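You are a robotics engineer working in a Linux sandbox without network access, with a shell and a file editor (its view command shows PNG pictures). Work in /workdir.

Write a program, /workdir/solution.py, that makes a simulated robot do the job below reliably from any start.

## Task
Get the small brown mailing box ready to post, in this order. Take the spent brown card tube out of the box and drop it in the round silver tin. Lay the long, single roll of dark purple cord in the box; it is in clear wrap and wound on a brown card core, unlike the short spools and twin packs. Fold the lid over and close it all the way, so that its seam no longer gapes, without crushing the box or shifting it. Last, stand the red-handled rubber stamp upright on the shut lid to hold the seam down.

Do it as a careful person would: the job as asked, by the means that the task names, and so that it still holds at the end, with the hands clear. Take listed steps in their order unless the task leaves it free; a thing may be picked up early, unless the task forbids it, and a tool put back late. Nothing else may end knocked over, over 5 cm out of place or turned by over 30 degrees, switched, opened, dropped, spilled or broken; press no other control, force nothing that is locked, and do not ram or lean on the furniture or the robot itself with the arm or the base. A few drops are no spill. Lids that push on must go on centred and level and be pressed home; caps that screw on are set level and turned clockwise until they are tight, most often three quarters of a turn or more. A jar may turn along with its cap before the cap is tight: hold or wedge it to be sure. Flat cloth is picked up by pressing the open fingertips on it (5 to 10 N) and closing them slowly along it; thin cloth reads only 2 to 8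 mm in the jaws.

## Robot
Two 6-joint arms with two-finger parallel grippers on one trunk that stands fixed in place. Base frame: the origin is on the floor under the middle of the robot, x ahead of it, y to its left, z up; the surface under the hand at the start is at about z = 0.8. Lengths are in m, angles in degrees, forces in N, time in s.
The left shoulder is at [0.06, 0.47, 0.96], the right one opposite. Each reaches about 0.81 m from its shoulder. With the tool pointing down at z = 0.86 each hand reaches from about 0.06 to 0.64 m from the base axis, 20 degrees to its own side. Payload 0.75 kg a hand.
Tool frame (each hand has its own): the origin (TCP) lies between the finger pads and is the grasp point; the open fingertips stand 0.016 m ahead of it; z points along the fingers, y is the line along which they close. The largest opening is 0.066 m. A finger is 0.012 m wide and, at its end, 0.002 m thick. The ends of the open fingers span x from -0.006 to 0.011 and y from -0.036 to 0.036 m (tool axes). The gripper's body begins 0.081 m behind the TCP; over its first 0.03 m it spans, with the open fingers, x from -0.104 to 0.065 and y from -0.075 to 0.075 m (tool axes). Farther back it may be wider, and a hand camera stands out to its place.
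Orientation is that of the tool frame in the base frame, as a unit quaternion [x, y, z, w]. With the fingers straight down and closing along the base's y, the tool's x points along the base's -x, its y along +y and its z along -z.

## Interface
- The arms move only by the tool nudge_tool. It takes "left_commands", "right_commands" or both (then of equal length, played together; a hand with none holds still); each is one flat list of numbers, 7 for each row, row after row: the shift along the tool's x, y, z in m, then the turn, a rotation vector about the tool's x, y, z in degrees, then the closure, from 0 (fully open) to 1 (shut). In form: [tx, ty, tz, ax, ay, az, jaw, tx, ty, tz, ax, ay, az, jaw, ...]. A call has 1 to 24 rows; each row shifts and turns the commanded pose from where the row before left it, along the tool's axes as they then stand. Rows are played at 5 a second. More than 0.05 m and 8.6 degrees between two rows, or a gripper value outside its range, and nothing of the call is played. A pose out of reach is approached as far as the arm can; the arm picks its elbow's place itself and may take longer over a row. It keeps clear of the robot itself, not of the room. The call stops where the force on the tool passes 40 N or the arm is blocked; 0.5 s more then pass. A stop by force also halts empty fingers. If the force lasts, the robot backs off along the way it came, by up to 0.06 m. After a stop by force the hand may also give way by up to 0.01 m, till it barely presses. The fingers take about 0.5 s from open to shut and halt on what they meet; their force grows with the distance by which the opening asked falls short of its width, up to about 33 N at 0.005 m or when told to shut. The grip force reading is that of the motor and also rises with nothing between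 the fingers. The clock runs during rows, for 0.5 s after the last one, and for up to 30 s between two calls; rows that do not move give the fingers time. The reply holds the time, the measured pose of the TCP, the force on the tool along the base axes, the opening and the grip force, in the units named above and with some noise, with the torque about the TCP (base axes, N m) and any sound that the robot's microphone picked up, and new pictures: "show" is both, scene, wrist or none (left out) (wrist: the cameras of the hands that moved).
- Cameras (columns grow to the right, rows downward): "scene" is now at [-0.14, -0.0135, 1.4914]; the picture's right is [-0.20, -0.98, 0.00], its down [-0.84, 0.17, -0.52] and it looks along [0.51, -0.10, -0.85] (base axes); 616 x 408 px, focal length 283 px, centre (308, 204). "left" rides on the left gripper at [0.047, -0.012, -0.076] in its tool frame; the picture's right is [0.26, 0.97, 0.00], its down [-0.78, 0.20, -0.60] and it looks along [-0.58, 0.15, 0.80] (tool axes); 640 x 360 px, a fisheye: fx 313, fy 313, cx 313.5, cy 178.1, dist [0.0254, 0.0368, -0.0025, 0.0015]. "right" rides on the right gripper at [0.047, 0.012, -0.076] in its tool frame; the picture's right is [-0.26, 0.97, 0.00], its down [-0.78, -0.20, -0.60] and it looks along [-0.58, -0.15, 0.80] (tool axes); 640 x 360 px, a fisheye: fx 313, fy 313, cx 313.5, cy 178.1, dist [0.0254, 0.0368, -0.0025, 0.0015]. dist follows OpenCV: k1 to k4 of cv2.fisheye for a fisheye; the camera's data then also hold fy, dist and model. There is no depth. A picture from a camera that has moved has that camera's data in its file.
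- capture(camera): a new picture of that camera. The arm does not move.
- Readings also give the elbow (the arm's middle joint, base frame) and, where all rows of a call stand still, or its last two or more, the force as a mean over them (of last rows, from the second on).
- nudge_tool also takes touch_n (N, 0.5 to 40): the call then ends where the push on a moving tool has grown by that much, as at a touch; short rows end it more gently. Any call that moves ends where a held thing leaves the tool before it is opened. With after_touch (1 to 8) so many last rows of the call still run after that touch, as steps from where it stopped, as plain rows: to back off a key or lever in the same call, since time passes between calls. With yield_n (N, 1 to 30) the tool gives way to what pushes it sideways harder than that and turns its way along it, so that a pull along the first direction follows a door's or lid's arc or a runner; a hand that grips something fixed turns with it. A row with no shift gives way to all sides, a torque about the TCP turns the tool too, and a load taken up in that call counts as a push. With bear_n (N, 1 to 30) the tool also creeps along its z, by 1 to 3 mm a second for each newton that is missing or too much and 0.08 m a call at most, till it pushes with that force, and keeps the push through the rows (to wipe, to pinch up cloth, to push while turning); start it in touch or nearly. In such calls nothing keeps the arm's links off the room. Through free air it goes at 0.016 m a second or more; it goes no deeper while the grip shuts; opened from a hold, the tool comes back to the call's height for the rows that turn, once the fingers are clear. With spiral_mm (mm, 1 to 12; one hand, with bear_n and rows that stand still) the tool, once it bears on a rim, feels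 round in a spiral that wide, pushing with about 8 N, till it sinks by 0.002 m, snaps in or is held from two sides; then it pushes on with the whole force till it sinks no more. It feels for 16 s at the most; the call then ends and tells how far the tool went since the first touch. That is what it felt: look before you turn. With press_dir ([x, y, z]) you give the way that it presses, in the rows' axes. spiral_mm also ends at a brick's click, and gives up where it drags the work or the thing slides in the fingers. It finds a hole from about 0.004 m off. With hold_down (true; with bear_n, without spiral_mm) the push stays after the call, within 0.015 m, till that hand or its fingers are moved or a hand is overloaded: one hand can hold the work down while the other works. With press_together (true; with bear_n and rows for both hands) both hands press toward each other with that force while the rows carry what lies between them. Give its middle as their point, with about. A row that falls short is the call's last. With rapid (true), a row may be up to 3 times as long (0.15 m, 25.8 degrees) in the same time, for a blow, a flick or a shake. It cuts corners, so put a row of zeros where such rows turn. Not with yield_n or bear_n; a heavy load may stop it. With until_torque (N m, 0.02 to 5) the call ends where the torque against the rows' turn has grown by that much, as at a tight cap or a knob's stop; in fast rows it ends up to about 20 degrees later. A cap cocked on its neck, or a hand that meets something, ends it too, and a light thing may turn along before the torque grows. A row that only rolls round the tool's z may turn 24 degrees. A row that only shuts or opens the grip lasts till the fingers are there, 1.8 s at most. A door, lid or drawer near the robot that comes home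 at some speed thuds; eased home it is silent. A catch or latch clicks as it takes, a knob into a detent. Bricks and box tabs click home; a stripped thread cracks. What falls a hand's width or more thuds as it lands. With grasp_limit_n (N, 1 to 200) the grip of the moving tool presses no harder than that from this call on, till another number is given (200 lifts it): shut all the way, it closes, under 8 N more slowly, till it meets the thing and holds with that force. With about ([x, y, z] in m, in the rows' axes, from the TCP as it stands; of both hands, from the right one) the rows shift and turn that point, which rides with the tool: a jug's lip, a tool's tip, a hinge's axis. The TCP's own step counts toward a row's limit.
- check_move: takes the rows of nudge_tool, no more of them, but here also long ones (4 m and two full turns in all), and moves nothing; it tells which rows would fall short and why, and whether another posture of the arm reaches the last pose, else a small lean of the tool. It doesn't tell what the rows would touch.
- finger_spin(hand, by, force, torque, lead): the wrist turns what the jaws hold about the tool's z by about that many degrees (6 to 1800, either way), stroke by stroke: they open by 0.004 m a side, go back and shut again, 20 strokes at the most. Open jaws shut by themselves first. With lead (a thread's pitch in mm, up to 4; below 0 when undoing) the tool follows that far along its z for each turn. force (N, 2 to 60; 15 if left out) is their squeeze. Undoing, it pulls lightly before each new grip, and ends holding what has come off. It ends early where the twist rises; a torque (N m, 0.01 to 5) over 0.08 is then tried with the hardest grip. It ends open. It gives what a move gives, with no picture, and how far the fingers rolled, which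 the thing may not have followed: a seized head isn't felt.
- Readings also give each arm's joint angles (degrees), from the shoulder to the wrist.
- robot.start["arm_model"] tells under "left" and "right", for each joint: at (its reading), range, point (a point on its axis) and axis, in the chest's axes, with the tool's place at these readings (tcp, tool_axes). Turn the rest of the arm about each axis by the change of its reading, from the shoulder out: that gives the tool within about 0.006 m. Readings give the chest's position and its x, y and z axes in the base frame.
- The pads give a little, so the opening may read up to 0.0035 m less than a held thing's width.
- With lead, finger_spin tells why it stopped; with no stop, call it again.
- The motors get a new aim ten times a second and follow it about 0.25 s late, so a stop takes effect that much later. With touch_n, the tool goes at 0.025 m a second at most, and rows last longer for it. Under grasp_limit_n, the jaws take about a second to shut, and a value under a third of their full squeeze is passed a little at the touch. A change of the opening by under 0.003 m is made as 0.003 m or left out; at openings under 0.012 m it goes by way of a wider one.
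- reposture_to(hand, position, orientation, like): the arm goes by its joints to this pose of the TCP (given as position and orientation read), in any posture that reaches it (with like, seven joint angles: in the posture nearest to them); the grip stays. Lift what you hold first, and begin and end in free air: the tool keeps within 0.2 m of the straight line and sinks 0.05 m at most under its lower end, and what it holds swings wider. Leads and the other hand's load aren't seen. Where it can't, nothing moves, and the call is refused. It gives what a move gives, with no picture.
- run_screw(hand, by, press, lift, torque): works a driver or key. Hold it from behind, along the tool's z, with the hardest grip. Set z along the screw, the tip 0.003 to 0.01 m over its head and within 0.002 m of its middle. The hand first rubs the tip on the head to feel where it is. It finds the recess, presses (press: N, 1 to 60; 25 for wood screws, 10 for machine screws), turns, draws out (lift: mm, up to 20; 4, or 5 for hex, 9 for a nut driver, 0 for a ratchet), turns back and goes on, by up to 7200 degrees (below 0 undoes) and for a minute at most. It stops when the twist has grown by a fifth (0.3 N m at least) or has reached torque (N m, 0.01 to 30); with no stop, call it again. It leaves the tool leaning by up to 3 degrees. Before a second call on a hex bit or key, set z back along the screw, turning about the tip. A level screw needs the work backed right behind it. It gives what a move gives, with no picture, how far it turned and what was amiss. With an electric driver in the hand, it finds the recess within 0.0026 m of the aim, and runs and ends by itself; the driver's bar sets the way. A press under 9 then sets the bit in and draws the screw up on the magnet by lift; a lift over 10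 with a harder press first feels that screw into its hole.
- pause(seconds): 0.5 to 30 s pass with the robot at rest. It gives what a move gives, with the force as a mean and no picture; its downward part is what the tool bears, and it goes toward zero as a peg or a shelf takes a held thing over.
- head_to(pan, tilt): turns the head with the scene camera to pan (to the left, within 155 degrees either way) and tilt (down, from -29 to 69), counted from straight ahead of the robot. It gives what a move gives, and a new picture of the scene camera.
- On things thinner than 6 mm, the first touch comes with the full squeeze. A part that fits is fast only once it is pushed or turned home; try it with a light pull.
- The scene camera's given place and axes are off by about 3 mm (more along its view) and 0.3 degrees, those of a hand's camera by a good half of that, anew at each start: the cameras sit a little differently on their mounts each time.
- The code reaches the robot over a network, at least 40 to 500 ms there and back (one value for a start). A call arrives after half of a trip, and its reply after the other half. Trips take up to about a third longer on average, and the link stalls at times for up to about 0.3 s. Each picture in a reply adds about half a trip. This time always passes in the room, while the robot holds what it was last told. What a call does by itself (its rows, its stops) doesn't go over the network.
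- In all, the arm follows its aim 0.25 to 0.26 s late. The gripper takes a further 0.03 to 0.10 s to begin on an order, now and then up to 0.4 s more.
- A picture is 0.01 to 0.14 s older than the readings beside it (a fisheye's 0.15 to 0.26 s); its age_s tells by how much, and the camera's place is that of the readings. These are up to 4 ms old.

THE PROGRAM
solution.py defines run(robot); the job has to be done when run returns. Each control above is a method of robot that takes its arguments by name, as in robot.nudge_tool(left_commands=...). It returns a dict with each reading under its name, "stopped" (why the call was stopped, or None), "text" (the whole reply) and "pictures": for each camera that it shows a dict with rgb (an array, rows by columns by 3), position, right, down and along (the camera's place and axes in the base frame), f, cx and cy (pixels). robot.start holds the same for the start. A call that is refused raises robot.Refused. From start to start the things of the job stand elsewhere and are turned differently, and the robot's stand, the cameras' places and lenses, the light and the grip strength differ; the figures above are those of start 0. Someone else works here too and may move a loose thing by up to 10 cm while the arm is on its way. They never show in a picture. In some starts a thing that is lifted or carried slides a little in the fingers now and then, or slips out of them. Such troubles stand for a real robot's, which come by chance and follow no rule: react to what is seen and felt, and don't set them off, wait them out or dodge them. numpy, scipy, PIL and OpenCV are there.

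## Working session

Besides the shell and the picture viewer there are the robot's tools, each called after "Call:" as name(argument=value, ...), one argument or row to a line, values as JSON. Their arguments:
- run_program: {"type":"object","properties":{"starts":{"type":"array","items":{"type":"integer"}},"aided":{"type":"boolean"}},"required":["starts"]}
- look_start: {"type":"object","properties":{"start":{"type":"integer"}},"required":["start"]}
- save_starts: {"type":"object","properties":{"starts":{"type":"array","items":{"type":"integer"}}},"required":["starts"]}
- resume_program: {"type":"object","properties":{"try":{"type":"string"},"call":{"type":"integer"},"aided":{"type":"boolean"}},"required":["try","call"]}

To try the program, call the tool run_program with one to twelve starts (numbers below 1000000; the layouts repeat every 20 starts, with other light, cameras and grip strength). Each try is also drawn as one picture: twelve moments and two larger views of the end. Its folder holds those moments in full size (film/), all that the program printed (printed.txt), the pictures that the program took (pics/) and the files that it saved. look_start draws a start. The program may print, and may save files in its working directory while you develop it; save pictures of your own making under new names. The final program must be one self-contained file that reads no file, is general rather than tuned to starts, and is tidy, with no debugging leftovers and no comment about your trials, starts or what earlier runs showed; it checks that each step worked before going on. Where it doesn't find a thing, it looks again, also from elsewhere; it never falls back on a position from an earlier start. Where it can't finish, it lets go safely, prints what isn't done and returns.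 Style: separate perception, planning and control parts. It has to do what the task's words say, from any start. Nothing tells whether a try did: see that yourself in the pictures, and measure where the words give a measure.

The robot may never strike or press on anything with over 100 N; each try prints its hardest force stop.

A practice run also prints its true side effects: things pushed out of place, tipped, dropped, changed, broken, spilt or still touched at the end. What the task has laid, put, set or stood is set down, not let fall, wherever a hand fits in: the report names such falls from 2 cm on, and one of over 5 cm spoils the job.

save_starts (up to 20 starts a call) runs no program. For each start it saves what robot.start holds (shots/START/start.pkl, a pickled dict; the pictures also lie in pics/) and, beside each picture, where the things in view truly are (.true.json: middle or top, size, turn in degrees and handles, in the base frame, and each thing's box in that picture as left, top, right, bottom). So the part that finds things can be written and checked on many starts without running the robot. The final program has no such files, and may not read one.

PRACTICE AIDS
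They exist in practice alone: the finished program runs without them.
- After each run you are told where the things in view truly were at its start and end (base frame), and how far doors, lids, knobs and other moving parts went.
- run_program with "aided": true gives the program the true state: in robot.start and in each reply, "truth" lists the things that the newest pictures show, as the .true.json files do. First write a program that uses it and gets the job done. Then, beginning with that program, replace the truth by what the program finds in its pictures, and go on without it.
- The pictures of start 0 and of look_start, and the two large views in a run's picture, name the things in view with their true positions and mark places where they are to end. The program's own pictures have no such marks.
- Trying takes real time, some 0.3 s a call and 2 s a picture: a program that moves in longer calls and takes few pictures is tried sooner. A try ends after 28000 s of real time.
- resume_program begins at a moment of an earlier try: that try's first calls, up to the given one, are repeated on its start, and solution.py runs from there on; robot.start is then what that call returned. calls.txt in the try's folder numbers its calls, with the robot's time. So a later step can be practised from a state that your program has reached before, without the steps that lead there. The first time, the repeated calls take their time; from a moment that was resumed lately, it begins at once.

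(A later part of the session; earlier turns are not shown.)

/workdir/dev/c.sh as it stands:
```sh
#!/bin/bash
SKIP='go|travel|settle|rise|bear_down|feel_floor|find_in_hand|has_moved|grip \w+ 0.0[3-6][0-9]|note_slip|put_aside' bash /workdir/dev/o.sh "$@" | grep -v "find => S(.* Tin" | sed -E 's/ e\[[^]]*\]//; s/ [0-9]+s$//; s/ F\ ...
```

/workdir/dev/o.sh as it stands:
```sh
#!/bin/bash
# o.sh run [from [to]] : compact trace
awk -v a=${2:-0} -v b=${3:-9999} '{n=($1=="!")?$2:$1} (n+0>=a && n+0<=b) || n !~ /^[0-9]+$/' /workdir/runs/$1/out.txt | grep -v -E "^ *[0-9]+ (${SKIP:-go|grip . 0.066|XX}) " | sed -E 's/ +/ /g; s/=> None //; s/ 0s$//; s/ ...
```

```bash
cd /workdir; for s in 160 161 165 166 177; do echo $s; bash dev/c.sh 027_start$s 44 190 | grep -v "Box\[" | sed -n '/DROP/,$p' | cut -c1-110; done
```

```text
160
 48 DROP at [.422 .011 .889]
 54 find => S(.86 Roll[.4124 .0133 .8192] z[-.13 .99 -0])
 54 plan_move => T(21.2 L ([.401 .014 .83] <-83,10,-8>) -> ([.42 .155 .824] <-83,10,0>) None)
 57 align => S(.70 Roll[.4126 .0128 .8192] z[-.13 .99 -0]) d[-0 6 3]
 62 grip L 0 28.000 at [.4012 .0178 .8282] w.043
 63 pick L 0 => True
 68 lower L ([.419 .159 .823] <-83,9,0>) => True
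 70 put L <-83,10,0> => True
 73 find => S(.84 Roll[.4212 .1577 .8149] z[-.17 .99 0])
 73 plan_move => T(11.2 L ([.421 .16 .823] <-80,18,0>) -> ([.394 .001 .83] <-87,18,-8>) Box)
 75 align => S(.81 Roll[.4214 .1577 .8149] z[-.17 .99 0]) d[-2 -1 1]
 81 grip L 0 28.000 at [.4225 .1552 .8184] w.038
 82 pick L 0 => True
 86 lower L ([.42 .155 .82] <-84,19,1>) => True
 88 put L <-80,19,1> => True
 94 tip_over L
 96 find => S(.80 Roll[.4123 .1511 .815] z[-.06 1 0])
 96 plan_move => T(11.3 L ([.412 .154 .824] <-87,18,0>) -> ([.394 .001 .83] <-87,18,-8>) Box)
 98 align => S(.79 Roll[.4125 .1506 .815] z[-.07 1 0]) d[-2 7 1]
 102 grip L 0 28.000 at [.4138 .1497 .8183] w.038
 103 pick L 0 => True
 109 lower L ([.42 .143 .82] <-84,19,1>) => True
 111 put L <-85,20,1> => True
 115 tip_over L
 117 find => S(.81 Roll[.4175 .1451 .8149] z[-.16 .99 0])
 117 plan_move => T(11.1 L ([.417 .148 .823] <-81,18,0>) -> ([.394 .001 .83] <-87,18,-8>) Box)
 119 align => S(.80 Roll[.4176 .1451 .8149] z[-.16 .99 0]) d[-2 -1 2]
 125 grip L 0 28.000 at [.4195 .1443 .8183] w.026
 126 pick L 0 => True
 130 lower L ([.42 .145 .819] <-84,19,0>) => True
 132 put L <-80,19,0> => True
 136 tip_over L
 138 find => S(.84 Roll[.4155 .1407 .815] z[-.13 .99 0])
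 138 plan_move => T(11.2 L ([.415 .143 .824] <-82,18,0>) -> ([.394 .001 .83] <-87,18,-8>) Box)
 140 align => S(.83 Roll[.4156 .1408 .815] z[-.15 .99 0]) d[-2 -2 2]
 144 grip L 0 28.000 at [.4199 .1387 .8187] w.038
 145 pick L 0 => True
 149 lower L ([.42 .14 .819] <-84,19,0>) => True
 151 put L <-81,19,0> => True
 155 tip_over L
 157 find => S(.74 Roll[.4133 .1417 .8149] z[-.1 .99 0])
 157 plan_move => T(11.2 L ([.413 .145 .823] <-84,18,0>) -> ([.394 .001 .83] <-87,18,-8>) Box)
 159 align => S(.81 Roll[.4135 .1417 .8149] z[-.11 .99 0]) d[-2 -1 2]
 164 grip L 0 28.000 at [.4153 .1398 .8185] w.042
 165 pick L 0 => True
 175 lower L ([.402 .005 .828] <-87,19,-8>) => True
 177 put L <-87,18,-8> => True
 180 find => S(.84 Roll[.3976 .0056 .819] z[-.04 1 0])
 181 grip R 0 5 at [.2165 -.4521 1.0467] w.000
Not done: stand the stamp on the lid.
161
 44 DROP at [.406 .012 .89]
 50 find => S(.85 Roll[.4125 .0157 .8192] z[-.06 1 -0])
 50 plan_move => T(29.4 R ([.399 .03 .828] <93,18,0>) -> ([.434 -.198 .824] <23,18,0>) None)
 55 align => S(.86 Roll[.4126 .0158 .8192] z[-.05 1 -0]) d[-2 -0 3]
 62 grip R 0 28.000 at [.3996 .0279 .8282] w.032
 63 pick R 0 => True
 63 put R <93,18,0> => False
 63 put R <93,18,0> => False
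 68 lower R ([.419 -.195 .824] <96,18,0>) => True
 70 put R <93,18,0> => True
 74 tip_over R
 76 find => S(.81 Roll[.4223 -.2234 .8149] z[.02 1 0])
 76 plan_move => T(11.6 R ([.422 -.225 .82] <89,18,0>) -> ([.39 .002 .828] <88,18,8>) Box)
 78 align => S(.77 Roll[.4225 -.2225 .8149] z[.01 1 0]) d[1 -8 2]
 78 pick R 0 => False
 80 find => S(.91 Roll[.4201 -.2242 .8148] z[.01 1 -0])
 80 plan_move => T(11.6 R ([.42 -.226 .82] <90,18,0>) -> ([.39 .002 .828] <88,18,8>) Box)
 82 align => S(.79 Roll[.4202 -.225 .8148] z[.01 1 -0]) d[-2 13 5]
 82 pick R 1 => False
 84 find => S(.89 Roll[.4202 -.2245 .8148] z[.03 1 -0])
 84 plan_move => T(11.6 R ([.42 -.226 .82] <88,18,0>) -> ([.39 .002 .828] <88,18,8>) Box)
 86 align => S(.77 Roll[.4204 -.2236 .8148] z[.02 1 -0]) d[-1 -8 1]
 90 grip R 0 28.000 at [.422 -.2234 .8189] w.045
 91 pick R 2 => True
 101 lower R ([.395 -.008 .828] <83,19,8>) => True
 103 put R <88,18,8> => True
 106 find => S(.84 Roll[.4016 -.0124 .819] z[-.03 1 -0])
 107 grip L 0 5 at [.2148 .4506 1.047] w.000
Not done: stand the stamp on the lid.
165
166
 53 DROP at [.409 .012 .884]
 59 find => S(.93 Roll[.4114 .02 .819] z[-.02 1 0])
 59 plan_move => T(29.8 R ([.398 .017 .828] <91,18,0>) -> ([.39 -.002 .83] <88,18,8>) Box)
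 64 align => S(.95 Roll[.4114 .0194 .819] z[-.02 1 0]) d[-2 12 7]
 64 pick R 0 => False
 67 find => S(.25 Roll[.4213 .0206 .8344] z[.31 .87 .38])
 69 find => S(.17 Roll[.5676 .1327 .8152] z[-.63 .77 -0])
 70 find => S(.18 Roll[.5715 .1348 .8152] z[-.64 .77 -0])
 71 find => S(.27 Roll[.5669 .1316 .8152] z[-.67 .75 -0])
 73 find => S(.83 Roll[.4101 .0167 .8212] z[-.05 .99 .11])
 75 find => S(.73 Roll[.4139 .0207 .819] z[-0 1 0])
 75 plan_move => T(30.5 L ([.401 .023 .828] <-90,18,0>) -> ([.39 .003 .83] <-87,18,-8>) Box)
 78 align => S(.97 Roll[.4139 .0207 .819] z[-.01 1 0]) d[1 -1 2]
 83 grip L 0 28.000 at [.4026 .0218 .8289] w.038
 84 pick L 1 => True
 88 lower L ([.4 .143 .825] <-84,18,0>) => True
 90 put L <-89,18,0> => True
 94 tip_over L
 96 find => S(.62 Roll[.393 .1269 .8151] z[-.09 1 -0])
 96 plan_move => T(10.6 L ([.393 .13 .824] <-85,18,0>) -> ([.39 .003 .83] <-87,18,-8>) Box)
 98 align => S(.71 Roll[.3932 .1265 .8151] z[-.08 1 -0]) d[-4 3 0]
 102 grip L 0 28.000 at [.3952 .1262 .8181] w.041
 103 pick L 0 => True
! 104 stopped in row 7 (L hand): the held thing L the tool
 111 find => S(.70 Roll[.4049 .1161 .815] z[-.54 .84 0])
 111 plan_move => T(11.4 L ([.404 .117 .82] <-57,18,0>) -> ([.393 -.006 .828] <-91,18,-8>) Box)
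 114 align => S(.74 Roll[.4052 .1159 .815] z[-.56 .83 0]) d[-2 0 2]
 118 grip L 0 28.000 at [.4066 .1136 .8184] w.038
 119 pick L 0 => True
 124 lower L ([.402 .131 .82] <-60,19,1>) => True
 126 put L <-56,19,1> => True
 130 tip_over L
 132 find => S(.78 Roll[.394 .1312 .8149] z[-.51 .86 0])
 132 plan_move => T(11.6 L ([.393 .133 .82] <-60,18,0>) -> ([.393 -.006 .828] <-91,18,-8>) Box)
 134 align => S(.79 Roll[.3942 .1312 .8149] z[-.51 .86 0]) d[-2 -2 1]
 138 grip L 0 28.000 at [.3934 .1273 .8185] w.044
 139 pick L 0 => True
 144 lower L ([.392 -.011 .828] <-91,19,-8>) => True
 146 put L <-91,18,-8> => True
 149 find => S(.94 Roll[.3796 -.0078 .8192] z[.02 1 0])
 150 grip L 0 5 at [.387 .0527 .9634] w.000
Not done: stand the stamp on the lid.
177
 47 DROP at [.404 .055 .887]
 53 find => S(.83 Roll[.3965 .0661 .8189] z[-.02 1 0])
 53 plan_move => T(19.7 L ([.391 .066 .829] <-89,2,-8>) -> ([.388 .049 .83] <-89,2,-8>) Box)
 56 align => S(.91 Roll[.3965 .0661 .8189] z[-.02 1 0]) d[-0 -1 1]
 59 grip L 0 28.000 at [.3906 .0658 .8295] w.040
 60 pick L 0 => True
 65 lower L ([.381 .207 .825] <-84,2,-8>) => False
 70 lower L ([.381 .207 .825] <-84,2,-8>) => False
 77 lower L ([.381 .207 .825] <-84,2,-8>) => False
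 82 lower L ([.381 .207 .825] <-84,2,-8>) => False
 87 lower L ([.381 .207 .825] <-84,2,-8>) => False
 87 put L <-89,2,-8> => False
 91 lower L ([.277 .187 .824] <-85,2,16>) => True
 93 put L <-84,2,-8> => True
 97 tip_over L
 99 find => S(.87 Roll[.2846 .1847 .8148] z[-.15 .99 0])
 99 plan_move => T(13.8 L ([.284 .186 .824] <98,-6,0>) -> ([.388 .05 .83] <92,-6,8>) Box)
 102 align => S(.91 Roll[.2848 .1846 .8148] z[-.15 .99 0]) d[-1 -0 2]
 106 grip L 0 28.000 at [.281 .1846 .8169] w.043
 107 pick L 0 => True
 116 lower L ([.386 .053 .827] <94,-6,8>) => True
 118 put L <92,-6,8> => True
 121 find => S(.98 Roll[.3784 .0508 .819] z[-.09 1 -0])
 122 grip L 0 5 at [.3885 .0219 .9701] w.000
! 126 None ['heard: thud']
Not done: stand the stamp on the lid.
```

```bash
cd /workdir; wc -l src/*; cat src/00_head.py src/10_things.py; cat dev/mk.sh
```

```text
  117 src/00_head.py
  269 src/10_things.py
  257 src/20_see.py
  105 src/30_find.py
  376 src/40_plan.py
  146 src/50_control.py
  392 src/60_job.py
 1662 total
"""Pack a mailing box: card tube into the tin, cord roll into the box, lid shut, stamp on top.

Perception fits the outlines of the things' shapes to the pictures, which also gives the error
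of each hand's pose readings. Planning picks poses and routes that are in reach and clear of the
things. Control plays them on the soft arms. The job ties these together and checks every step.
Lengths are in metres and angles in degrees; a pose is a pair (position, rotation matrix).
"""
import copy
import functools
import itertools
from collections import namedtuple

import cv2
import numpy as np
from scipy.optimize import least_squares
from scipy.spatial.transform import Rotation

# ======================================================================== geometry

TABLE = 0.8
WORK_AREA = np.array([[0.17, -0.55], [0.58, 0.55]])
STOCK_LINE = 0.515    # beyond this x, the bench is heaped with other spools and packs
UP = np.array([0.0, 0.0, 1.0])


def rotation(vector):
    return cv2.Rodrigues(np.radians(vector, dtype=float))[0]


def turn(axes, angles):
    """Turns about the named axes, each as the turns before it have left it."""
    return functools.reduce(np.matmul, [rotation([angle * (axis == name) for name in "XYZ"])
                                        for axis, angle in zip(axes, angles)])


def rotation_vector(matrix):
    return Rotation.from_matrix(matrix).as_rotvec(degrees=True)


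def unit(vectors):
    return vectors / (np.linalg.norm(vectors, axis=-1, keepdims=True) + 1e-12)


def bearing(vector):
    return np.degrees(np.arctan2(vector[1], vector[0]))


def swing(start, end):
    """The least rotation that takes one direction to another, or an array of such."""
    angle = np.arccos((start * end).sum(-1, keepdims=True).clip(-1, 1))
    return Rotation.from_rotvec(unit(np.cross(start, end)) * angle).as_matrix()


def degrees_between(axes, other):
    return np.linalg.norm(rotation_vector(axes.T @ other))


def attitude(yaw, lean=0.0, side=0.0):
    """Tool axes with the fingers down, then tipped ahead by lean and to the left by side."""
    return turn("ZYX", [yaw, -lean, side]) @ np.diag([-1.0, 1.0, -1.0])


def moved(pose, shift):
    return pose[0] + shift, pose[1]


def placed(pose, points):
    return pose[0] + np.asarray(points) @ pose[1].T


def inverse(pose):
    return -pose[0] @ pose[1], pose[1].T


def chained(outer, inner):
    """The pose of what has the inner pose in the frame of the outer one."""
    return placed(outer, inner[0]), outer[1] @ inner[1]


def between(start, end, step, degrees):
    """Poses on the straight way to end, at most step and degrees apart; start is left out."""
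    shift, twist = end[0] - start[0], rotation_vector(start[1].T @ end[1])
    count = int(max(1, np.ceil(np.linalg.norm(shift) / step), np.ceil(np.linalg.norm(twist) / degrees)))
    return [(start[0] + shift * k / count, start[1] @ rotation(twist * k / count)) for k in range(1, count + 1)]


def thinned(poses, step, degrees):
    """As few of the closely spaced poses as keeps them at most step and degrees apart; the first is left out."""
    kept = poses[:1]
    for pose, following in zip(poses[1:], poses[2:]):
        if len(between(kept[-1], following, step, degrees)) > 1:
            kept.append(pose)
    return kept[1:] + poses[-1:]


def cuboid(xs, ys, zs):
    return np.array(list(itertools.product(xs, ys, zs)), float)


def edge_points(corners, count):
    """Points on the lines between all pairs of corners."""
    return np.concatenate([np.linspace(a, b, count) for a, b in itertools.combinations(corners, 2)])


def grid(reach, step):
    """Offsets on a square grid, up to reach from its middle."""
    line = np.arange(-(reach // step), reach // step + 1) * step
    points = np.stack(np.meshgrid(line, line), -1).reshape(-1, 2)
    return points[np.linalg.norm(points, axis=1) <= reach + step / 2]


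def lathe(profile, count=32):
    """Points of a body of revolution about z, from (radius, height) pairs."""
    angles = np.linspace(0, 2 * np.pi, count, endpoint=False)
    return np.array([[r * np.cos(a), r * np.sin(a), z] for r, z in profile for a in angles])


# ======================================================================== the things

# A tone is a weighted sum of the logarithms of red, green and blue. It is higher inside a part
# than around it, by about 1 across a clear edge, whatever the exposure and the colour cast.
KRAFT = np.array([0.9, 0.0, -1.0]) / 0.3
DEEP_BROWN = np.array([0.75, 0.0, -1.0]) / 0.3
RED = np.array([1.0, -1.0, 0.0]) / 0.7
DARK = np.array([-1.0, -1.0, -1.0]) / 2.0
DARK_PURPLE = np.array([-0.72, -0.72, 0.65]) / 0.45
BLUE = np.array([0.0, -1.0, 1.0]) / 0.33
MAGENTA = np.array([1.0, -2.0, 1.0]) / 0.33
STEEL = np.array([-1.0, 0.0, 0.85]) / 0.25
SHADE = np.array([-1.0, -1.0, -1.0]) / 0.7

# A convex part: its corner points, its tone, and the thing's other parts that hide its outline.
# A flat one shows only from the side that it faces.
Part = namedtuple("Part", "points tone hidden_by faces", defaults=((), None))
# A cuboid between two opposite corners, which are given in the frame of its pose.
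Block = namedtuple("Block", "pose low high")


def ledge(front, right, low, high):
    """A block on the bench that reaches from that x and y on, between two heights over its top."""
    return Block((TABLE * UP, np.eye(3)), (front, right, low), (1, 1, high))


def lying(height, yaws, spin=0.0, dip=0.0):
    """Stances with the thing's z level or dipping, one for each yaw."""
    return [(height, turn("ZYZ", [yaw, 90 + dip, spin])) for yaw in yaws]


class Thing:
    """A known shape. Its state is its position and a rotation vector that is added to its axes;
    spread tells how far off each of these numbers may be."""

    NAME, PARTS = "", ()
    STANCES = ()          # the ways in which it can rest: the height of its origin, and its axes
    PERCHES = ()          # and those in which it needs a wall to rest on or against
    SPREAD = (0.01, 0.01, 0.0005, 0.5, 0.5, 15)     # of its state, once it is roughly found
    STEP = 0.004          # the spacing of the places at which it is looked for
    HUES = ()             # tones that its first part must show against what lies around it
    GRAIN = 0.0           # finer detail than this only disturbs the fit of its outline

    def __init__(self, position=np.zeros(3), axes=np.eye(3)):
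        self.state, self.axes = np.r_[position, 0.0, 0.0, 0.0], axes
        self.spread = np.zeros(6)

    def at(self, position, axes):
        """A copy in another pose."""
        other = copy.deepcopy(self)
        other.state[:6], other.axes = np.r_[position, 0.0, 0.0, 0.0], axes
        return other

    def pose(self, state=None):
        state = self.state if state is None else state
        return state[:3].copy(), rotation(state[3:6]) @ self.axes

    def corners(self, state=None):
        pose = self.pose(state)
        return [placed(pose, part.points) for part in self.PARTS]

    def middle(self):
        corners = np.concatenate(self.corners())
        return (corners.min(0) + corners.max(0)) / 2

    def blocks(self):
        """Blocks that hold all of the thing's matter."""
        return [Block(self.pose(), part.points.min(0), part.points.max(0)) for part in self.PARTS
                if part.faces is None]


class Box(Thing):
    """Its x runs from the hinge to the seam; the lid's angle is a seventh number of its state."""

    NAME, STEP, SPREAD = "mailing box", 0.008, Thing.SPREAD + (10,)
    DEPTH, WIDTH, HEIGHT, FLOOR, WALL = 0.104, 0.14, 0.042, 0.004, 0.003
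    HINGE = np.array([-DEPTH / 2, 0.0, HEIGHT + 0.001])
    PARTS = (Part(cuboid((-DEPTH / 2, DEPTH / 2), (-WIDTH / 2, WIDTH / 2), (0, HEIGHT)), KRAFT, (1, 2)),
             Part(cuboid((0, 0.1075), (-WIDTH / 2, WIDTH / 2), (-0.001, 0.001)), KRAFT, (0, 2)),
             Part(cuboid((0.1055, 0.1075), (-0.059, 0.059), (-0.02, 0)), KRAFT, (0, 1)))
    STANCES = [(0.0, turn("Z", [yaw])) for yaw in range(-84, 85, 12)]

    def __init__(self, position=np.zeros(3), axes=np.eye(3), angle=110.0):
        super().__init__(position, axes)
        self.state, self.spread = np.r_[self.state, angle], np.zeros(7)

    @property
    def angle(self):
        return self.state[6]

    def opened(self, angle):
        return Box(*self.pose(), angle)

    def lid(self, state=None):
        """The lid's frame: at the hinge, x along the lid and z out of its top."""
        state = self.state if state is None else state
        return chained(self.pose(state), (self.HINGE, rotation([0, -state[6], 0])))

    def corners(self, state=None):
        frames = self.pose(state), self.lid(state), self.lid(state)
        return [placed(frame, part.points) for frame, part in zip(frames, self.PARTS)]

    def middle(self):
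        return placed(self.pose(), UP * self.HEIGHT / 2)

    def inset(self, points):
        """How far inside the walls the points lie, seen from above."""
        local = abs(placed(inverse(self.pose()), points))
        return np.minimum(self.DEPTH / 2 - local[..., 0], self.WIDTH / 2 - local[..., 1]) - self.WALL

    def blocks(self):
        x, y, z, wall = self.DEPTH / 2, self.WIDTH / 2, self.HEIGHT, self.WALL
        walls = [((-x, -y, 0), (wall - x, y, z)), ((x - wall, -y, 0), (x, y, z)),
                 ((-x, -y, 0), (x, wall - y, z)), ((-x, y - wall, 0), (x, y, z))]
        return ([Block(self.pose(), *ends) for ends in walls]
                + [Block(self.lid(), part.points.min(0), part.points.max(0)) for part in self.PARTS[1:]])


class Tin(Thing):
    NAME, RADIUS, HEIGHT, FLOOR = "tin", 0.036, 0.05, 0.004
    PARTS = (Part(lathe([(RADIUS - 0.001, HEIGHT)]), STEEL),
             Part(lathe([(RADIUS, 0), (RADIUS, HEIGHT)]), SHADE))
    STANCES, SPREAD = [(0.0, np.eye(3))], (0.01, 0.01, 0.0005, 0, 0, 0)

    def inset(self, points):
        return self.RADIUS - 0.002 - np.linalg.norm(points[..., :2] - self.state[:2], axis=-1)

    def blocks(self):
        return [Block((self.state[:3], turn("Z", [angle])), (self.RADIUS - 0.002, -0.01, 0),
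                      (self.RADIUS, 0.01, self.HEIGHT)) for angle in range(0, 360, 30)]


class Portable(Thing):
    """A thing that is round about its z where the fingers take it."""

    SPINE, BALL = (), 0.0115          # the middles and the radius of balls that fill it
    OPENINGS = (0.0, 0.0)   # of the fingers as they come to it: in the open, and by a wall
    SQUEEZE = 0.0         # in newtons
    WIDTH = 0.0           # what the opening reads with it in the fingers
    WIDTHS = (0.0, 0.0)   # and the least and the most that it may read
    SLACK = 0.012         # how much the fingers open to let go of it
    SKEW = 4.0            # how far the fingers may have to turn it as they close
    GRIPS = cuboid([0], [0], (0, 0.006, 0.011))     # how far along, beside and short of its handle they may close
    LEAN = -10            # of the hand that looks for it on the bench
    PITCHES = (0, -15, 15, -35, 35)   # turns in the fingers that are tried when it is looked at there

    def handle(self):
        """Where to take it, in its own frame."""
        return np.zeros(3)

    def balls(self):
        return placed(self.pose(), self.SPINE)

    def stops(self):
        """Stances in which it may be put down on the way: its first one, and its present one turned round."""
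        position, axes = self.pose()
        height = position[2] - np.concatenate(self.corners())[:, 2].min()
        return self.STANCES[:1] + [(height, turn("Z", [yaw]) @ axes) for yaw in (0, 70, -70) if abs(axes[2, 2]) < 0.5]


class Tube(Portable):
    NAME, RADIUS, LENGTH = "card tube", 0.0115, 0.042
    PARTS = (Part(lathe([(RADIUS, -LENGTH / 2), (RADIUS, LENGTH / 2)]), DEEP_BROWN),
             Part(lathe([(RADIUS - 0.002, LENGTH / 2)]), SHADE, faces=UP),
             Part(lathe([(RADIUS - 0.002, -LENGTH / 2)]), SHADE, faces=-UP))
    STANCES = [(LENGTH / 2, np.eye(3))] + lying(RADIUS, range(0, 180, 20))
    PERCHES = lying(0.021, range(0, 360, 24), dip=35) + lying(0.0238, range(0, 360, 30), dip=60)
    SPINE = np.outer([-0.0095, 0, 0.0095], UP)
    OPENINGS, SQUEEZE, WIDTH, WIDTHS = (0.048, 0.038), 6.0, 0.023, (0.012, 0.03)

    @property
    def SKEW(self):
        return 4.0 + 21.0 * abs(self.pose()[1][2, 2])

    def handle(self):
        return UP * 0.012 * self.pose()[1][2, 2]


class Roll(Portable):
    NAME, RADIUS, LENGTH, GRAIN = "roll of cord", 0.0152, 0.086, 0.0014
    PARTS = (Part(lathe([(0.011, -LENGTH / 2), (RADIUS, -0.037), (RADIUS, 0.037), (0.011, LENGTH / 2)]),
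                  DARK_PURPLE),)
    HUES = (BLUE, MAGENTA)
    STANCES = lying(RADIUS, range(0, 180, 12))
    PERCHES = (lying(0.021, range(0, 180, 12)) + lying(RADIUS + Box.HEIGHT - Box.FLOOR / 2, range(0, 180, 12))
               + lying(0.033, range(0, 360, 12), dip=-23) + lying(0.04, range(0, 360, 12), dip=-35)
               + lying(0.043, range(0, 360, 12), dip=-46))
    SPINE = np.outer(np.linspace(-0.038, 0.038, 17), UP)
    WRAP = np.array([0.018, 0.018, 0.054])
    OPENINGS, SQUEEZE, WIDTH, WIDTHS, SLACK = (0.066, 0.054), 28.0, 0.043, (0.02, 0.052), 0.007
    GRIPS = cuboid((0, -0.018, 0.018, -0.03, 0.03), (0, -0.007, 0.007, -0.013, 0.013), (0.005, 0.009))
    ON_EDGE = 0.034       # if it reads narrower, the stiff seam of its wrap stands up higher than the box
    PITCHES = ()          # from so close, the glare on the wrap hides its ends

    def blocks(self):
        return [Block(self.pose(), -self.WRAP, self.WRAP)]


class Stamp(Portable):
    NAME = "stamp"
    PARTS = (Part(lathe([(0.0065, 0.0395), (0.0136, 0.062), (0.0137, 0.065), (0.0101, 0.0764), (0.004, 0.078)]),
                  RED, (1,)),
             Part(lathe([(0.0087, 0.024), (0.0085, 0.03), (0.0065, 0.0395)]), RED, (0,)),
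             Part(cuboid((-0.0145, 0.0145), (-0.03, 0.03), (0.002, 0.0235)), DARK, (0, 1)))
    HUES = (RED * 1.5,)
    STANCES = ([(0.0, turn("Z", [yaw])) for yaw in range(0, 180, 15)]
               + lying(0.0145, range(0, 360, 15)) + lying(0.032, range(0, 360, 15), 90, 12))
    SPINE = np.r_[cuboid([0], (-0.018, 0.018), [0.012]), np.outer(np.arange(0.012, 0.07, 0.009), UP)]
    OPENINGS, SQUEEZE, WIDTH, WIDTHS, SLACK, LEAN = (0.066, 0.05), 20.0, 0.026, (0.008, 0.033), 0.032, 15
    GRIPS = cuboid([0], (0, -0.011, 0.011), (0, 0.006, 0.011))

    def handle(self):
        return UP * 0.063


class Bench(dict):
    """The things, each under its class, as they were last seen."""

    # The top, which a fingertip may come close to, and the raised stock at the back of the bench.
    FIXTURES = [ledge(0, -1, -1, -0.008), ledge(0.57, -0.03, 0.06, 0.155), ledge(0.61, -0.03, 0.06, 0.22),
                ledge(0.67, -1, 0, 0.22)]
    # What a hand that is on its way keeps clear of besides: the top itself and the loose stock on it.
    STOCK = [ledge(0, -1, -1, 0.003), ledge(STOCK_LINE, -1, 0, 0.04)]

    def others(self, *kinds):
        return [thing for kind, thing in self.items() if kind not in kinds]

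    def blocks(self, *left_out):
        return self.FIXTURES + [block for thing in self.others(*left_out) for block in thing.blocks()]

    def holder(self, point):
        """The kind of container that the point is in or close to, if any."""
        kind = max((Tin, Box), key=lambda kind: self[kind].inset(point))
        return kind if self[kind].inset(point) > -0.04 else None

    def admits(self, thing):
        """Whether the thing could rest where it is: borne on both sides of its middle, and in no wall."""
        if not isinstance(thing, Portable):
            return True
        balls = thing.balls()
        gaps = self.wall_gaps(balls) - thing.BALL
        borne = np.minimum(gaps, balls[:, 2] - self.floor(balls, type(thing)) - thing.BALL) < 0.01
        reach = (balls - balls.mean(0))[borne, :2] @ thing.pose()[1][:2, 2]
        return gaps.min() > -0.003 and (reach < 0.003).any() and (reach > -0.003).any()

    def opening(self, thing):
        """How wide the fingers are to be open as they come to the thing."""
        return thing.OPENINGS[int(self.wall_gaps(placed(thing.pose(), thing.handle())) < 0.055)]

    def wall_gaps(self, points):
        """How far the points are from the walls of the box and the tin."""
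        gaps = np.full(np.shape(points)[:-1], np.inf)
        for container in self.others(Tube, Roll, Stamp):
            aside, above = abs(container.inset(points) + 0.0015) - 0.0015, points[..., 2] - TABLE - container.HEIGHT
            gaps = np.minimum(gaps, np.hypot(aside.clip(0), above.clip(0)))
        return gaps

    def floor(self, points, kind):
        """The height at which a thing of that kind would come to rest under each point."""
        heights = np.full(np.shape(points)[:-1], TABLE)
        if issubclass(kind, Portable):
            if Box in self:
                top = Box.FLOOR if self[Box].angle > 30 else Box.HEIGHT + 0.002
                heights = np.where(self[Box].inset(points) > 0, TABLE + top, heights)
            if Tin in self:
                heights = np.where(self[Tin].inset(points) > 0, TABLE + Tin.FLOOR, heights)
        return heights


#!/bin/bash
# mk.sh [extras] -> traced solution.py ; mk.sh final -> clean
cd /workdir
if [ "$1" = final ]; then cat src/*.py > solution.py; else cat src/*.py dev/trace.py "$@" dev/rec.py > solution.py; fi
python3 -m py_compile solution.py && wc -l solution.py
```

```bash
cd /workdir; cat src/60_job.py
```

```text
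# ======================================================================== the job

# How far the joints' offsets may be off: before any look, after one elsewhere, and after one close by.
UNKNOWN = np.array([1.2, 1.2, 1.5, 2.0, 2.0, 3.0])
ROUGH = np.array([0.4, 0.4, 0.4, 1.0, 1.0, 1.0])
FINE = np.array([0.15, 0.15, 0.15, 0.3, 0.3, 0.3])
SEEN = 0.5            # the least rating of a sighting that is believed
SHUT = 2.2            # the most that the lid's angle may measure when it is shut


class Unfinished(Exception):
    """The job can't go on."""


def in_tin(bench):
    spot = np.r_[bench[Tin].state[:2], TABLE + Tin.FLOOR]
    return Goal(spot, None, np.outer([0.005, 0.011, 0.017, 0.035], UP), TABLE + Tin.HEIGHT, Tin)


def in_box(bench):
    """The hand goes in and out at a slant, to get under the flap of the open lid."""
    position, (ahead, across, _) = bench[Box].pose()[0], bench[Box].pose()[1].T
    return Goal(position + (Box.FLOOR + 0.002) * UP, np.outer([1, -1], across),
                np.outer(np.arange(-0.012, 0.007, 0.002), ahead), TABLE + Box.HEIGHT, Box, UP + 0.3 * ahead)


def on_lid(bench):
    spot = placed(bench[Box].opened(0).lid(), [0.069, 0, 0.001])
    return Goal(spot, UP[None], np.zeros((1, 3)), spot[2], Box)


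def arrived(bench, thing, goal):
    """Whether the thing rests, pointing as it should, in or on the goal's landmark."""
    corners, axis = np.concatenate(thing.corners()), thing.pose()[1][:, 2]
    if goal.rim > goal.spot[2]:
        return bench[goal.landmark].inset(corners).min() > -0.006 and corners[:, 2].max() < goal.rim + 0.003
    return np.linalg.norm((thing.middle() - goal.spot)[:2]) < 0.02 and (goal.ways @ axis).max() > 0.98


class Job:
    def __init__(self, robot):
        self.robot, self.bench, self.calibrations = robot, Bench(), {}
        self.arms = [Arm(robot, side) for side in ("left", "right")]
        self.steps = [("drop the card tube in the tin", lambda: self.deliver(Tube, in_tin)),
                      ("lay the roll of cord in the box", lambda: self.deliver(Roll, in_box)),
                      ("close the lid", self.shut_lid),
                      ("stand the stamp on the lid", lambda: self.deliver(Stamp, on_lid))]

    # ---------------------------------------------------------------- getting about

    def travel(self, arm, goal):
        for other in self.arms:
            if other is not arm and goal is not arm.home:
                self.park(other)
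        points, room = hand_points(arm.width(), arm.load), Room(self.bench.blocks(type(arm.load)) + Bench.STOCK)
        for _ in range(3):
            if arm.follow(route(arm.kinematics, arm.pose(), goal, points, room, 0.015 if arm.load else 0.03)):
                return
        raise Unfinished(f"the {arm.side} arm is blocked")

    def park(self, arm):
        if arm.distance(arm.home) > 0.06:
            self.travel(arm, arm.home)

    def nearest_arm(self, point):
        """The arm that holds something or else the one nearest to the point, and easy axes for its tool there."""
        arm = min(self.arms, key=lambda arm: (not arm.load, np.linalg.norm(point - arm.kinematics.shoulder)))
        return arm, attitude(bearing(point - arm.kinematics.shoulder), 15)

    # ---------------------------------------------------------------- looking

    def look_at(self, arm, point, tool, distance, spread):
        pose = viewpoint(arm, self.bench, point, tool, distance)
        if pose:
            self.travel(arm, pose)
            if not arm.load:
                arm.grip(arm.OPEN)
        return self.look(arm, spread)

    def look(self, arm, spread):
        """The hand's view; it also shows where the hand's load is now."""
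        view = arm.look(spread)
        if arm.load:
            sighting = find_in_hand(view, arm.load)
            if sighting.rating > 0.35:
                arm.load = sighting.thing
            self.bench[type(arm.load)] = arm.load.at(*chained(arm.pose(), arm.load.pose()))
        return view

    def overview(self, pan=0, tilt=52):
        return View(self.robot.head_to(pan=pan, tilt=tilt)["pictures"]["scene"])

    def further_views(self, near, small):
        """Views from the head, unless the thing is small, and from the hands over all of the bench."""
        for pan, tilt in () if small else ((0, 52), (25, 42), (-25, 42)):
            for arm in self.arms:
                self.park(arm)
            yield self.overview(pan, tilt)
        spots = [near, *cuboid((0.28, 0.44), np.arange(-0.4, 0.41, 0.16), [TABLE + 0.02])]
        for spot in sorted(spots, key=lambda spot: np.linalg.norm(spot - near)):
            arm, tool = self.nearest_arm(spot)
            if not arm.load:
                yield self.look_at(arm, spot, attitude(heading(tool), -10), 0.28, FINE)

    def search(self, kind):
        """Put the thing on the bench wherever it seems to be, and yield each time, till no view is left."""
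        near = self.bench[kind].middle() if kind in self.bench else np.r_[WORK_AREA.mean(0), TABLE]
        for view in self.further_views(near, kind is Tube):
            sighting = find(view, self.bench, kind, near, 1.0)
            if sighting.rating > SEEN:
                self.bench[kind] = sighting.thing
                yield
        raise Unfinished(f"the {kind.NAME} is nowhere to be seen")

    def survey(self):
        for arm in self.arms:
            self.park(arm)
        view, middle = self.overview(), np.r_[WORK_AREA.mean(0), TABLE]
        for kind in (Box, Tin, Stamp, Roll):
            sighting = find(view, self.bench, kind, middle, 1.0)
            if sighting.rating > SEEN:
                self.bench[kind] = sighting.thing
            else:
                next(self.search(kind))
        self.bench[Tube] = Tube(placed(self.bench[Box].pose(), UP * (Box.FLOOR + Tube.LENGTH / 2)))

    def has_moved(self, kind):
        """Whether the head's camera finds the box or the tin in a new place; if so, the bench is updated."""
        before = self.bench[kind]
        sighting = find(self.overview(), self.bench, kind, before.middle(), 0.03)
        if sighting.rating < SEEN:
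            next(self.search(kind))
        elif np.linalg.norm(sighting.thing.corners()[0] - before.corners()[0], axis=1).max() > 0.006:
            self.bench[kind] = before.at(*sighting.thing.pose())
        return self.bench[kind] is not before

    def calibrate(self, arm):
        """Look at the box from the hand and from the head, which gives the arm's offsets and the lid's angle."""
        hints = self.search(Box)
        for _ in range(6):
            point, across = self.bench[Box].middle() + 0.015 * UP, self.bench[Box].pose()[1][:, 1] * -arm.home[0][1]
            view = self.look_at(arm, point, attitude(bearing(across), 20), 0.28, UNKNOWN)
            if self.has_moved(Box) and np.linalg.norm((self.bench[Box].middle() - point)[:2]) > 0.02:
                continue
            sighting = align(view, self.bench, Box, 0.03, (-8, -4, 0, 4, 8))
            if sighting.rating > SEEN:
                self.bench[Box] = self.bench[Box].opened(sighting.thing.angle)
                arm.offsets = self.calibrations[arm] = sighting.error
                return
            next(hints)
        raise Unfinished("the mailing box can't be made out")

    def still_there(self, arm, view, kind, tolerance):
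        """Whether the hand's view shows the thing about where it was; if so, it corrects the arm's offsets."""
        sighting = align(view, self.bench, kind, 0.015)
        there = sighting.rating > SEEN and np.linalg.norm(view.tool(sighting.error)[0] - view.tool()[0]) < tolerance
        if there:
            arm.offsets = view.error = sighting.error
        return there

    def in_place(self, arm, view, kind):
        """Whether the box or the tin is where it was, as the hand's view or else the head shows it."""
        return self.still_there(arm, view, kind, 0.012) or not self.has_moved(kind)

    def inspect(self, arm, kind, tool):
        """Find a portable thing from close by."""
        hints = self.search(kind)
        while True:
            if arm not in self.calibrations:
                self.calibrate(arm)
            arm.offsets = self.calibrations[arm]
            point = self.bench[kind].middle()
            holder = self.bench.holder(point)
            target = (point + self.bench[holder or kind].middle()) / 2
            view = self.look_at(arm, target, attitude(heading(tool), kind.LEAN), 0.23 if holder is Box else 0.19, ROUGH)
            if holder:
                self.in_place(arm, view, holder)
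            view.spread = FINE / 3
            sighting = find(view, self.bench, kind, point, 0.13)
            if sighting.rating > SEEN:
                self.bench[kind] = sighting.thing
                return
            next(hints)
            arm, tool = self.nearest_arm(self.bench[kind].middle())

    # ---------------------------------------------------------------- handling

    def hover(self, arm, kind, pose, opening, tolerance):
        """Go short of the pose and look at the thing from there; returns whether it is still in its place."""
        if arm not in self.calibrations:
            self.calibrate(arm)
        arm.offsets = self.calibrations[arm]
        arm.grip(opening)
        self.travel(arm, backed(pose, HOVER))
        arm.settle(backed(pose, HOVER), 0.004)
        return self.still_there(arm, self.look(arm, ROUGH), kind, tolerance)

    def pick(self, arm, kind, grasp, misses):
        """Take the thing; returns whether the hand has it. After two misses, it needn't show up in the last look."""
        thing = self.bench[kind]
        if not self.hover(arm, kind, grasp, self.bench.opening(thing), 0.008 + 0.003 * misses) and misses < 2:
            return False
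        if self.close_in(arm, grasp, self.bench.floor(thing.middle(), kind)):
            arm.grip(0, thing.SQUEEZE)
            if arm.holds(thing):
                arm.load = in_hand(arm.pose(), thing)
                arm.rise(0.025)
                arm.offsets = self.calibrations[arm]
                return True
            arm.grip(self.bench.opening(thing))
        arm.go(backed(grasp, HOVER))
        return False

    def nudge(self, kind):
        """Push the thing into the open with a fingertip; returns whether a hand could get there."""
        plan = plan_nudge(self.arms, self.bench, self.bench[kind])
        if not plan:
            return False
        arm, pose, shift = plan
        self.hover(arm, kind, pose, 0, 0.01)
        if arm.settle(backed(pose, 0.018)):
            arm.bear_down(0.007, 2, pose[1][:, 2])
            arm.push(shift + max(pose[0][2] - arm.pose()[0][2], 0) * UP)
        arm.rise(HOVER, -pose[1][:, 2])
        self.bench[kind] = self.bench[kind].at(*moved(self.bench[kind].pose(), shift / 2))
        return True

    def tip_over(self, arm):
        """Set the roll down in the open, and roll it a quarter turn with the tip of an open finger."""
        self.put_aside(arm)
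        arm.grip(arm.OPEN)
        room, points, tool = Room(self.bench.blocks(Roll) + Bench.STOCK), hand_points(arm.OPEN), arm.pose()[1]
        start = np.r_[arm.pose()[0][:2], TABLE + 1.9 * Roll.RADIUS - lowest_tip(tool, arm.OPEN)], tool
        way = max(np.outer([1, -1], unit(tool[:, 1] * [1, 1, 0])),
                  key=lambda way: room.clearance(moved(start, 0.05 * way), points) + 0.001 * way[0])
        if arm.settle(start):
            arm.push(0.048 * way + 0.005 * UP)
        arm.rise(HOVER)
        self.bench[Roll] = self.bench[Roll].at(*moved(self.bench[Roll].pose(), 0.028 * way))

    @staticmethod
    def close_in(arm, grasp, floor):
        """Bring the open fingers to the grasp; where that is low over the bench, they go down to touch it."""
        if not arm.settle(backed(grasp, HOVER / 2 + 0.005)):
            return False
        if floor > TABLE or grasp[0][2] + lowest_tip(grasp[1], arm.width()) > TABLE + 0.012:
            return arm.settle(grasp)
        return arm.go(moved(grasp, 0.008 * UP)) and arm.feel_floor(TABLE)

    def put(self, arm, goal_on, tool):
        """Set the load down at the goal and let go of it; returns whether that could be done."""
        kind = type(arm.load)
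        for _ in range(5):
            goal, room = goal_on(self.bench), Room(self.bench.blocks(kind))
            _, release = plan_release(arm, room, arm.load, goal, arm.span(), tool)
            if not release:
                return False
            if kind is Roll:
                self.turn_load(arm, room, release[1])
            self.travel(arm, over_rim(release, arm.load, goal))
            view, tool = self.look(arm, ROUGH), release[1]
            if goal.landmark and not self.in_place(arm, view, goal.landmark):
                continue
            _, release = plan_release(arm, room, arm.load, goal, arm.span(), tool)
            if release and degrees_between(tool, release[1]) < 12 and self.lower(arm, release, goal):
                self.bench[kind] = arm.load.at(*chained(arm.pose(), arm.load.pose()))
                arm.let_go()
                arm.rise(goal.rim - goal.spot[2] + 0.04, goal.exit)
                return True
        return False

    def turn_load(self, arm, room, tool):
        """Turn a long load on the spot if there is room, so that it passes over the box's wall end on."""
        turned = arm.pose()[0], tool
        if (degrees_between(arm.pose()[1], tool) > 30 and arm.kinematics.strain(turned) < 12
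                and not room.risk([turned], hand_points(arm.width(), arm.load), 0.015)):
            self.travel(arm, turned)

    def lower(self, arm, release, goal):
        """Bring the load down to the release; if it meets something on the way, go back up."""
        hover = over_rim(release, arm.load, goal)
        done = arm.settle(hover, 0.005) and arm.settle(moved(hover, -0.012 * goal.exit))
        if goal.rim > goal.spot[2]:
            done = done and arm.go(release, 0.005, free=False)
        elif done:
            arm.bear_down(arm.pose()[0][2] - release[0][2] + 0.008, 3)
        if done and arm.pose()[0][2] - release[0][2] < 0.015:
            return True
        arm.go(hover)
        return False

    def put_aside(self, arm):
        """Set the load down on a bare spot of the bench."""
        thing = arm.load.at(*chained(arm.pose(), arm.load.pose()))
        axes = max((axes for _, axes in thing.STANCES), key=lambda axes: abs(axes[:, 2] @ thing.axes[:, 2]))
        for spot in itertools.islice(free_spots(self.bench, type(thing), thing.middle()), 4):
            if self.put(arm, lambda bench: on_bench(spot, axes), arm.pose()[1]):
                return
        raise Unfinished(f"there is no room to set the {thing.NAME} down")

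    def note_slip(self, arm):
        """Expect the load on whatever is under the hand, and take the hand away from it."""
        kind, point = type(arm.load), placed(arm.pose(), arm.load.middle())
        height, axes = kind.STANCES[0]
        self.bench[kind], arm.load = kind(np.r_[point[:2], self.bench.floor(point, kind) + height], axes), None
        arm.rise(0.05)
        for container in (Box, Tin):
            self.has_moved(container)

    # ---------------------------------------------------------------- the steps

    def deliver(self, kind, goal_on):
        """Bring a thing to its goal, from wherever it is or gets to, till a look shows it set down there."""
        room = Room(self.bench.blocks(kind))
        holds = plan_holds(self.arms, self.bench, room, self.bench[kind])
        plan = plan_transfer(holds, room, self.bench[kind], goal_on(self.bench))
        arm, tool = (plan.arm, plan.grasp[1]) if plan.arm else self.nearest_arm(self.bench[kind].middle())
        misses, fallen = 0, False
        for rounds_left in reversed(range(16)):
            self.inspect(arm, kind, tool)
            goal = goal_on(self.bench)
            if arrived(self.bench, self.bench[kind], goal) and not (fallen and rounds_left > 4):
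                return
            plan = plan_move(self.arms, self.bench, self.bench[kind], goal)
            if not plan.arm or misses > 2:
                if not self.nudge(kind) and not arrived(self.bench, self.bench[kind], goal):
                    break
                misses = 0
                continue
            arm, tool = plan.arm, plan.grasp[1]
            try:
                if not self.pick(arm, kind, plan.grasp, misses):
                    misses += 1
                    continue
                misses, fallen, tool = 0, False, plan.release[1]
                if kind is Roll and arm.width() < Roll.ON_EDGE and rounds_left > 7:
                    self.tip_over(arm)
                elif not self.put(arm, goal_on if plan.goal is goal else lambda bench: plan.goal, tool):
                    self.put_aside(arm)
            except Slipped:
                fallen = kind is not Tube
                self.note_slip(arm)
        raise Unfinished(f"the {kind.NAME} would not get to its place")

    def shut_lid(self):
        """Fold the lid over with a fingertip and press it home, till a look shows it shut."""
        for force in (4, 6, 8):
            arm, stroke = plan_fold(self.arms, self.bench)
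            if not arm:
                raise Unfinished("no hand can get at the lid")
            arm.grip(0, 5)
            self.travel(arm, stroke[0])
            if arm.follow(stroke, free=False):
                arm.bear_down(0.006, force)
            self.bench[Box] = self.bench[Box].opened(0)
            arm.rise(0.04)
            self.calibrate(arm)
            from_head = find(self.overview(), self.bench, Box, self.bench[Box].middle(), 0.01).thing
            if (self.bench[Box].angle + from_head.angle) / 2 < SHUT:
                return
        raise Unfinished("the lid would not shut")

    def do(self):
        self.survey()
        while self.steps:
            self.steps[0][1]()
            self.steps.pop(0)

    def withdraw(self):
        """Leave both hands empty and clear of the things."""
        for arm in self.arms:
            try:
                if arm.load:
                    self.put_aside(arm)
            except Slipped:
                self.note_slip(arm)
            except Unfinished:
                arm.bear_down(0.06, 3)
                arm.let_go()
                arm.rise(0.06)
        for arm in self.arms:
            self.park(arm)


def run(robot):
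    job = Job(robot)
    for stage in (job.do, job.withdraw):
        try:
            stage()
        except (Unfinished, Slipped, robot.Refused) as trouble:
            print(f"Stopped: {trouble}.")
    print("Not done: " + "; ".join(name for name, _ in job.steps) + "." if job.steps else "The box is ready to post.")
```

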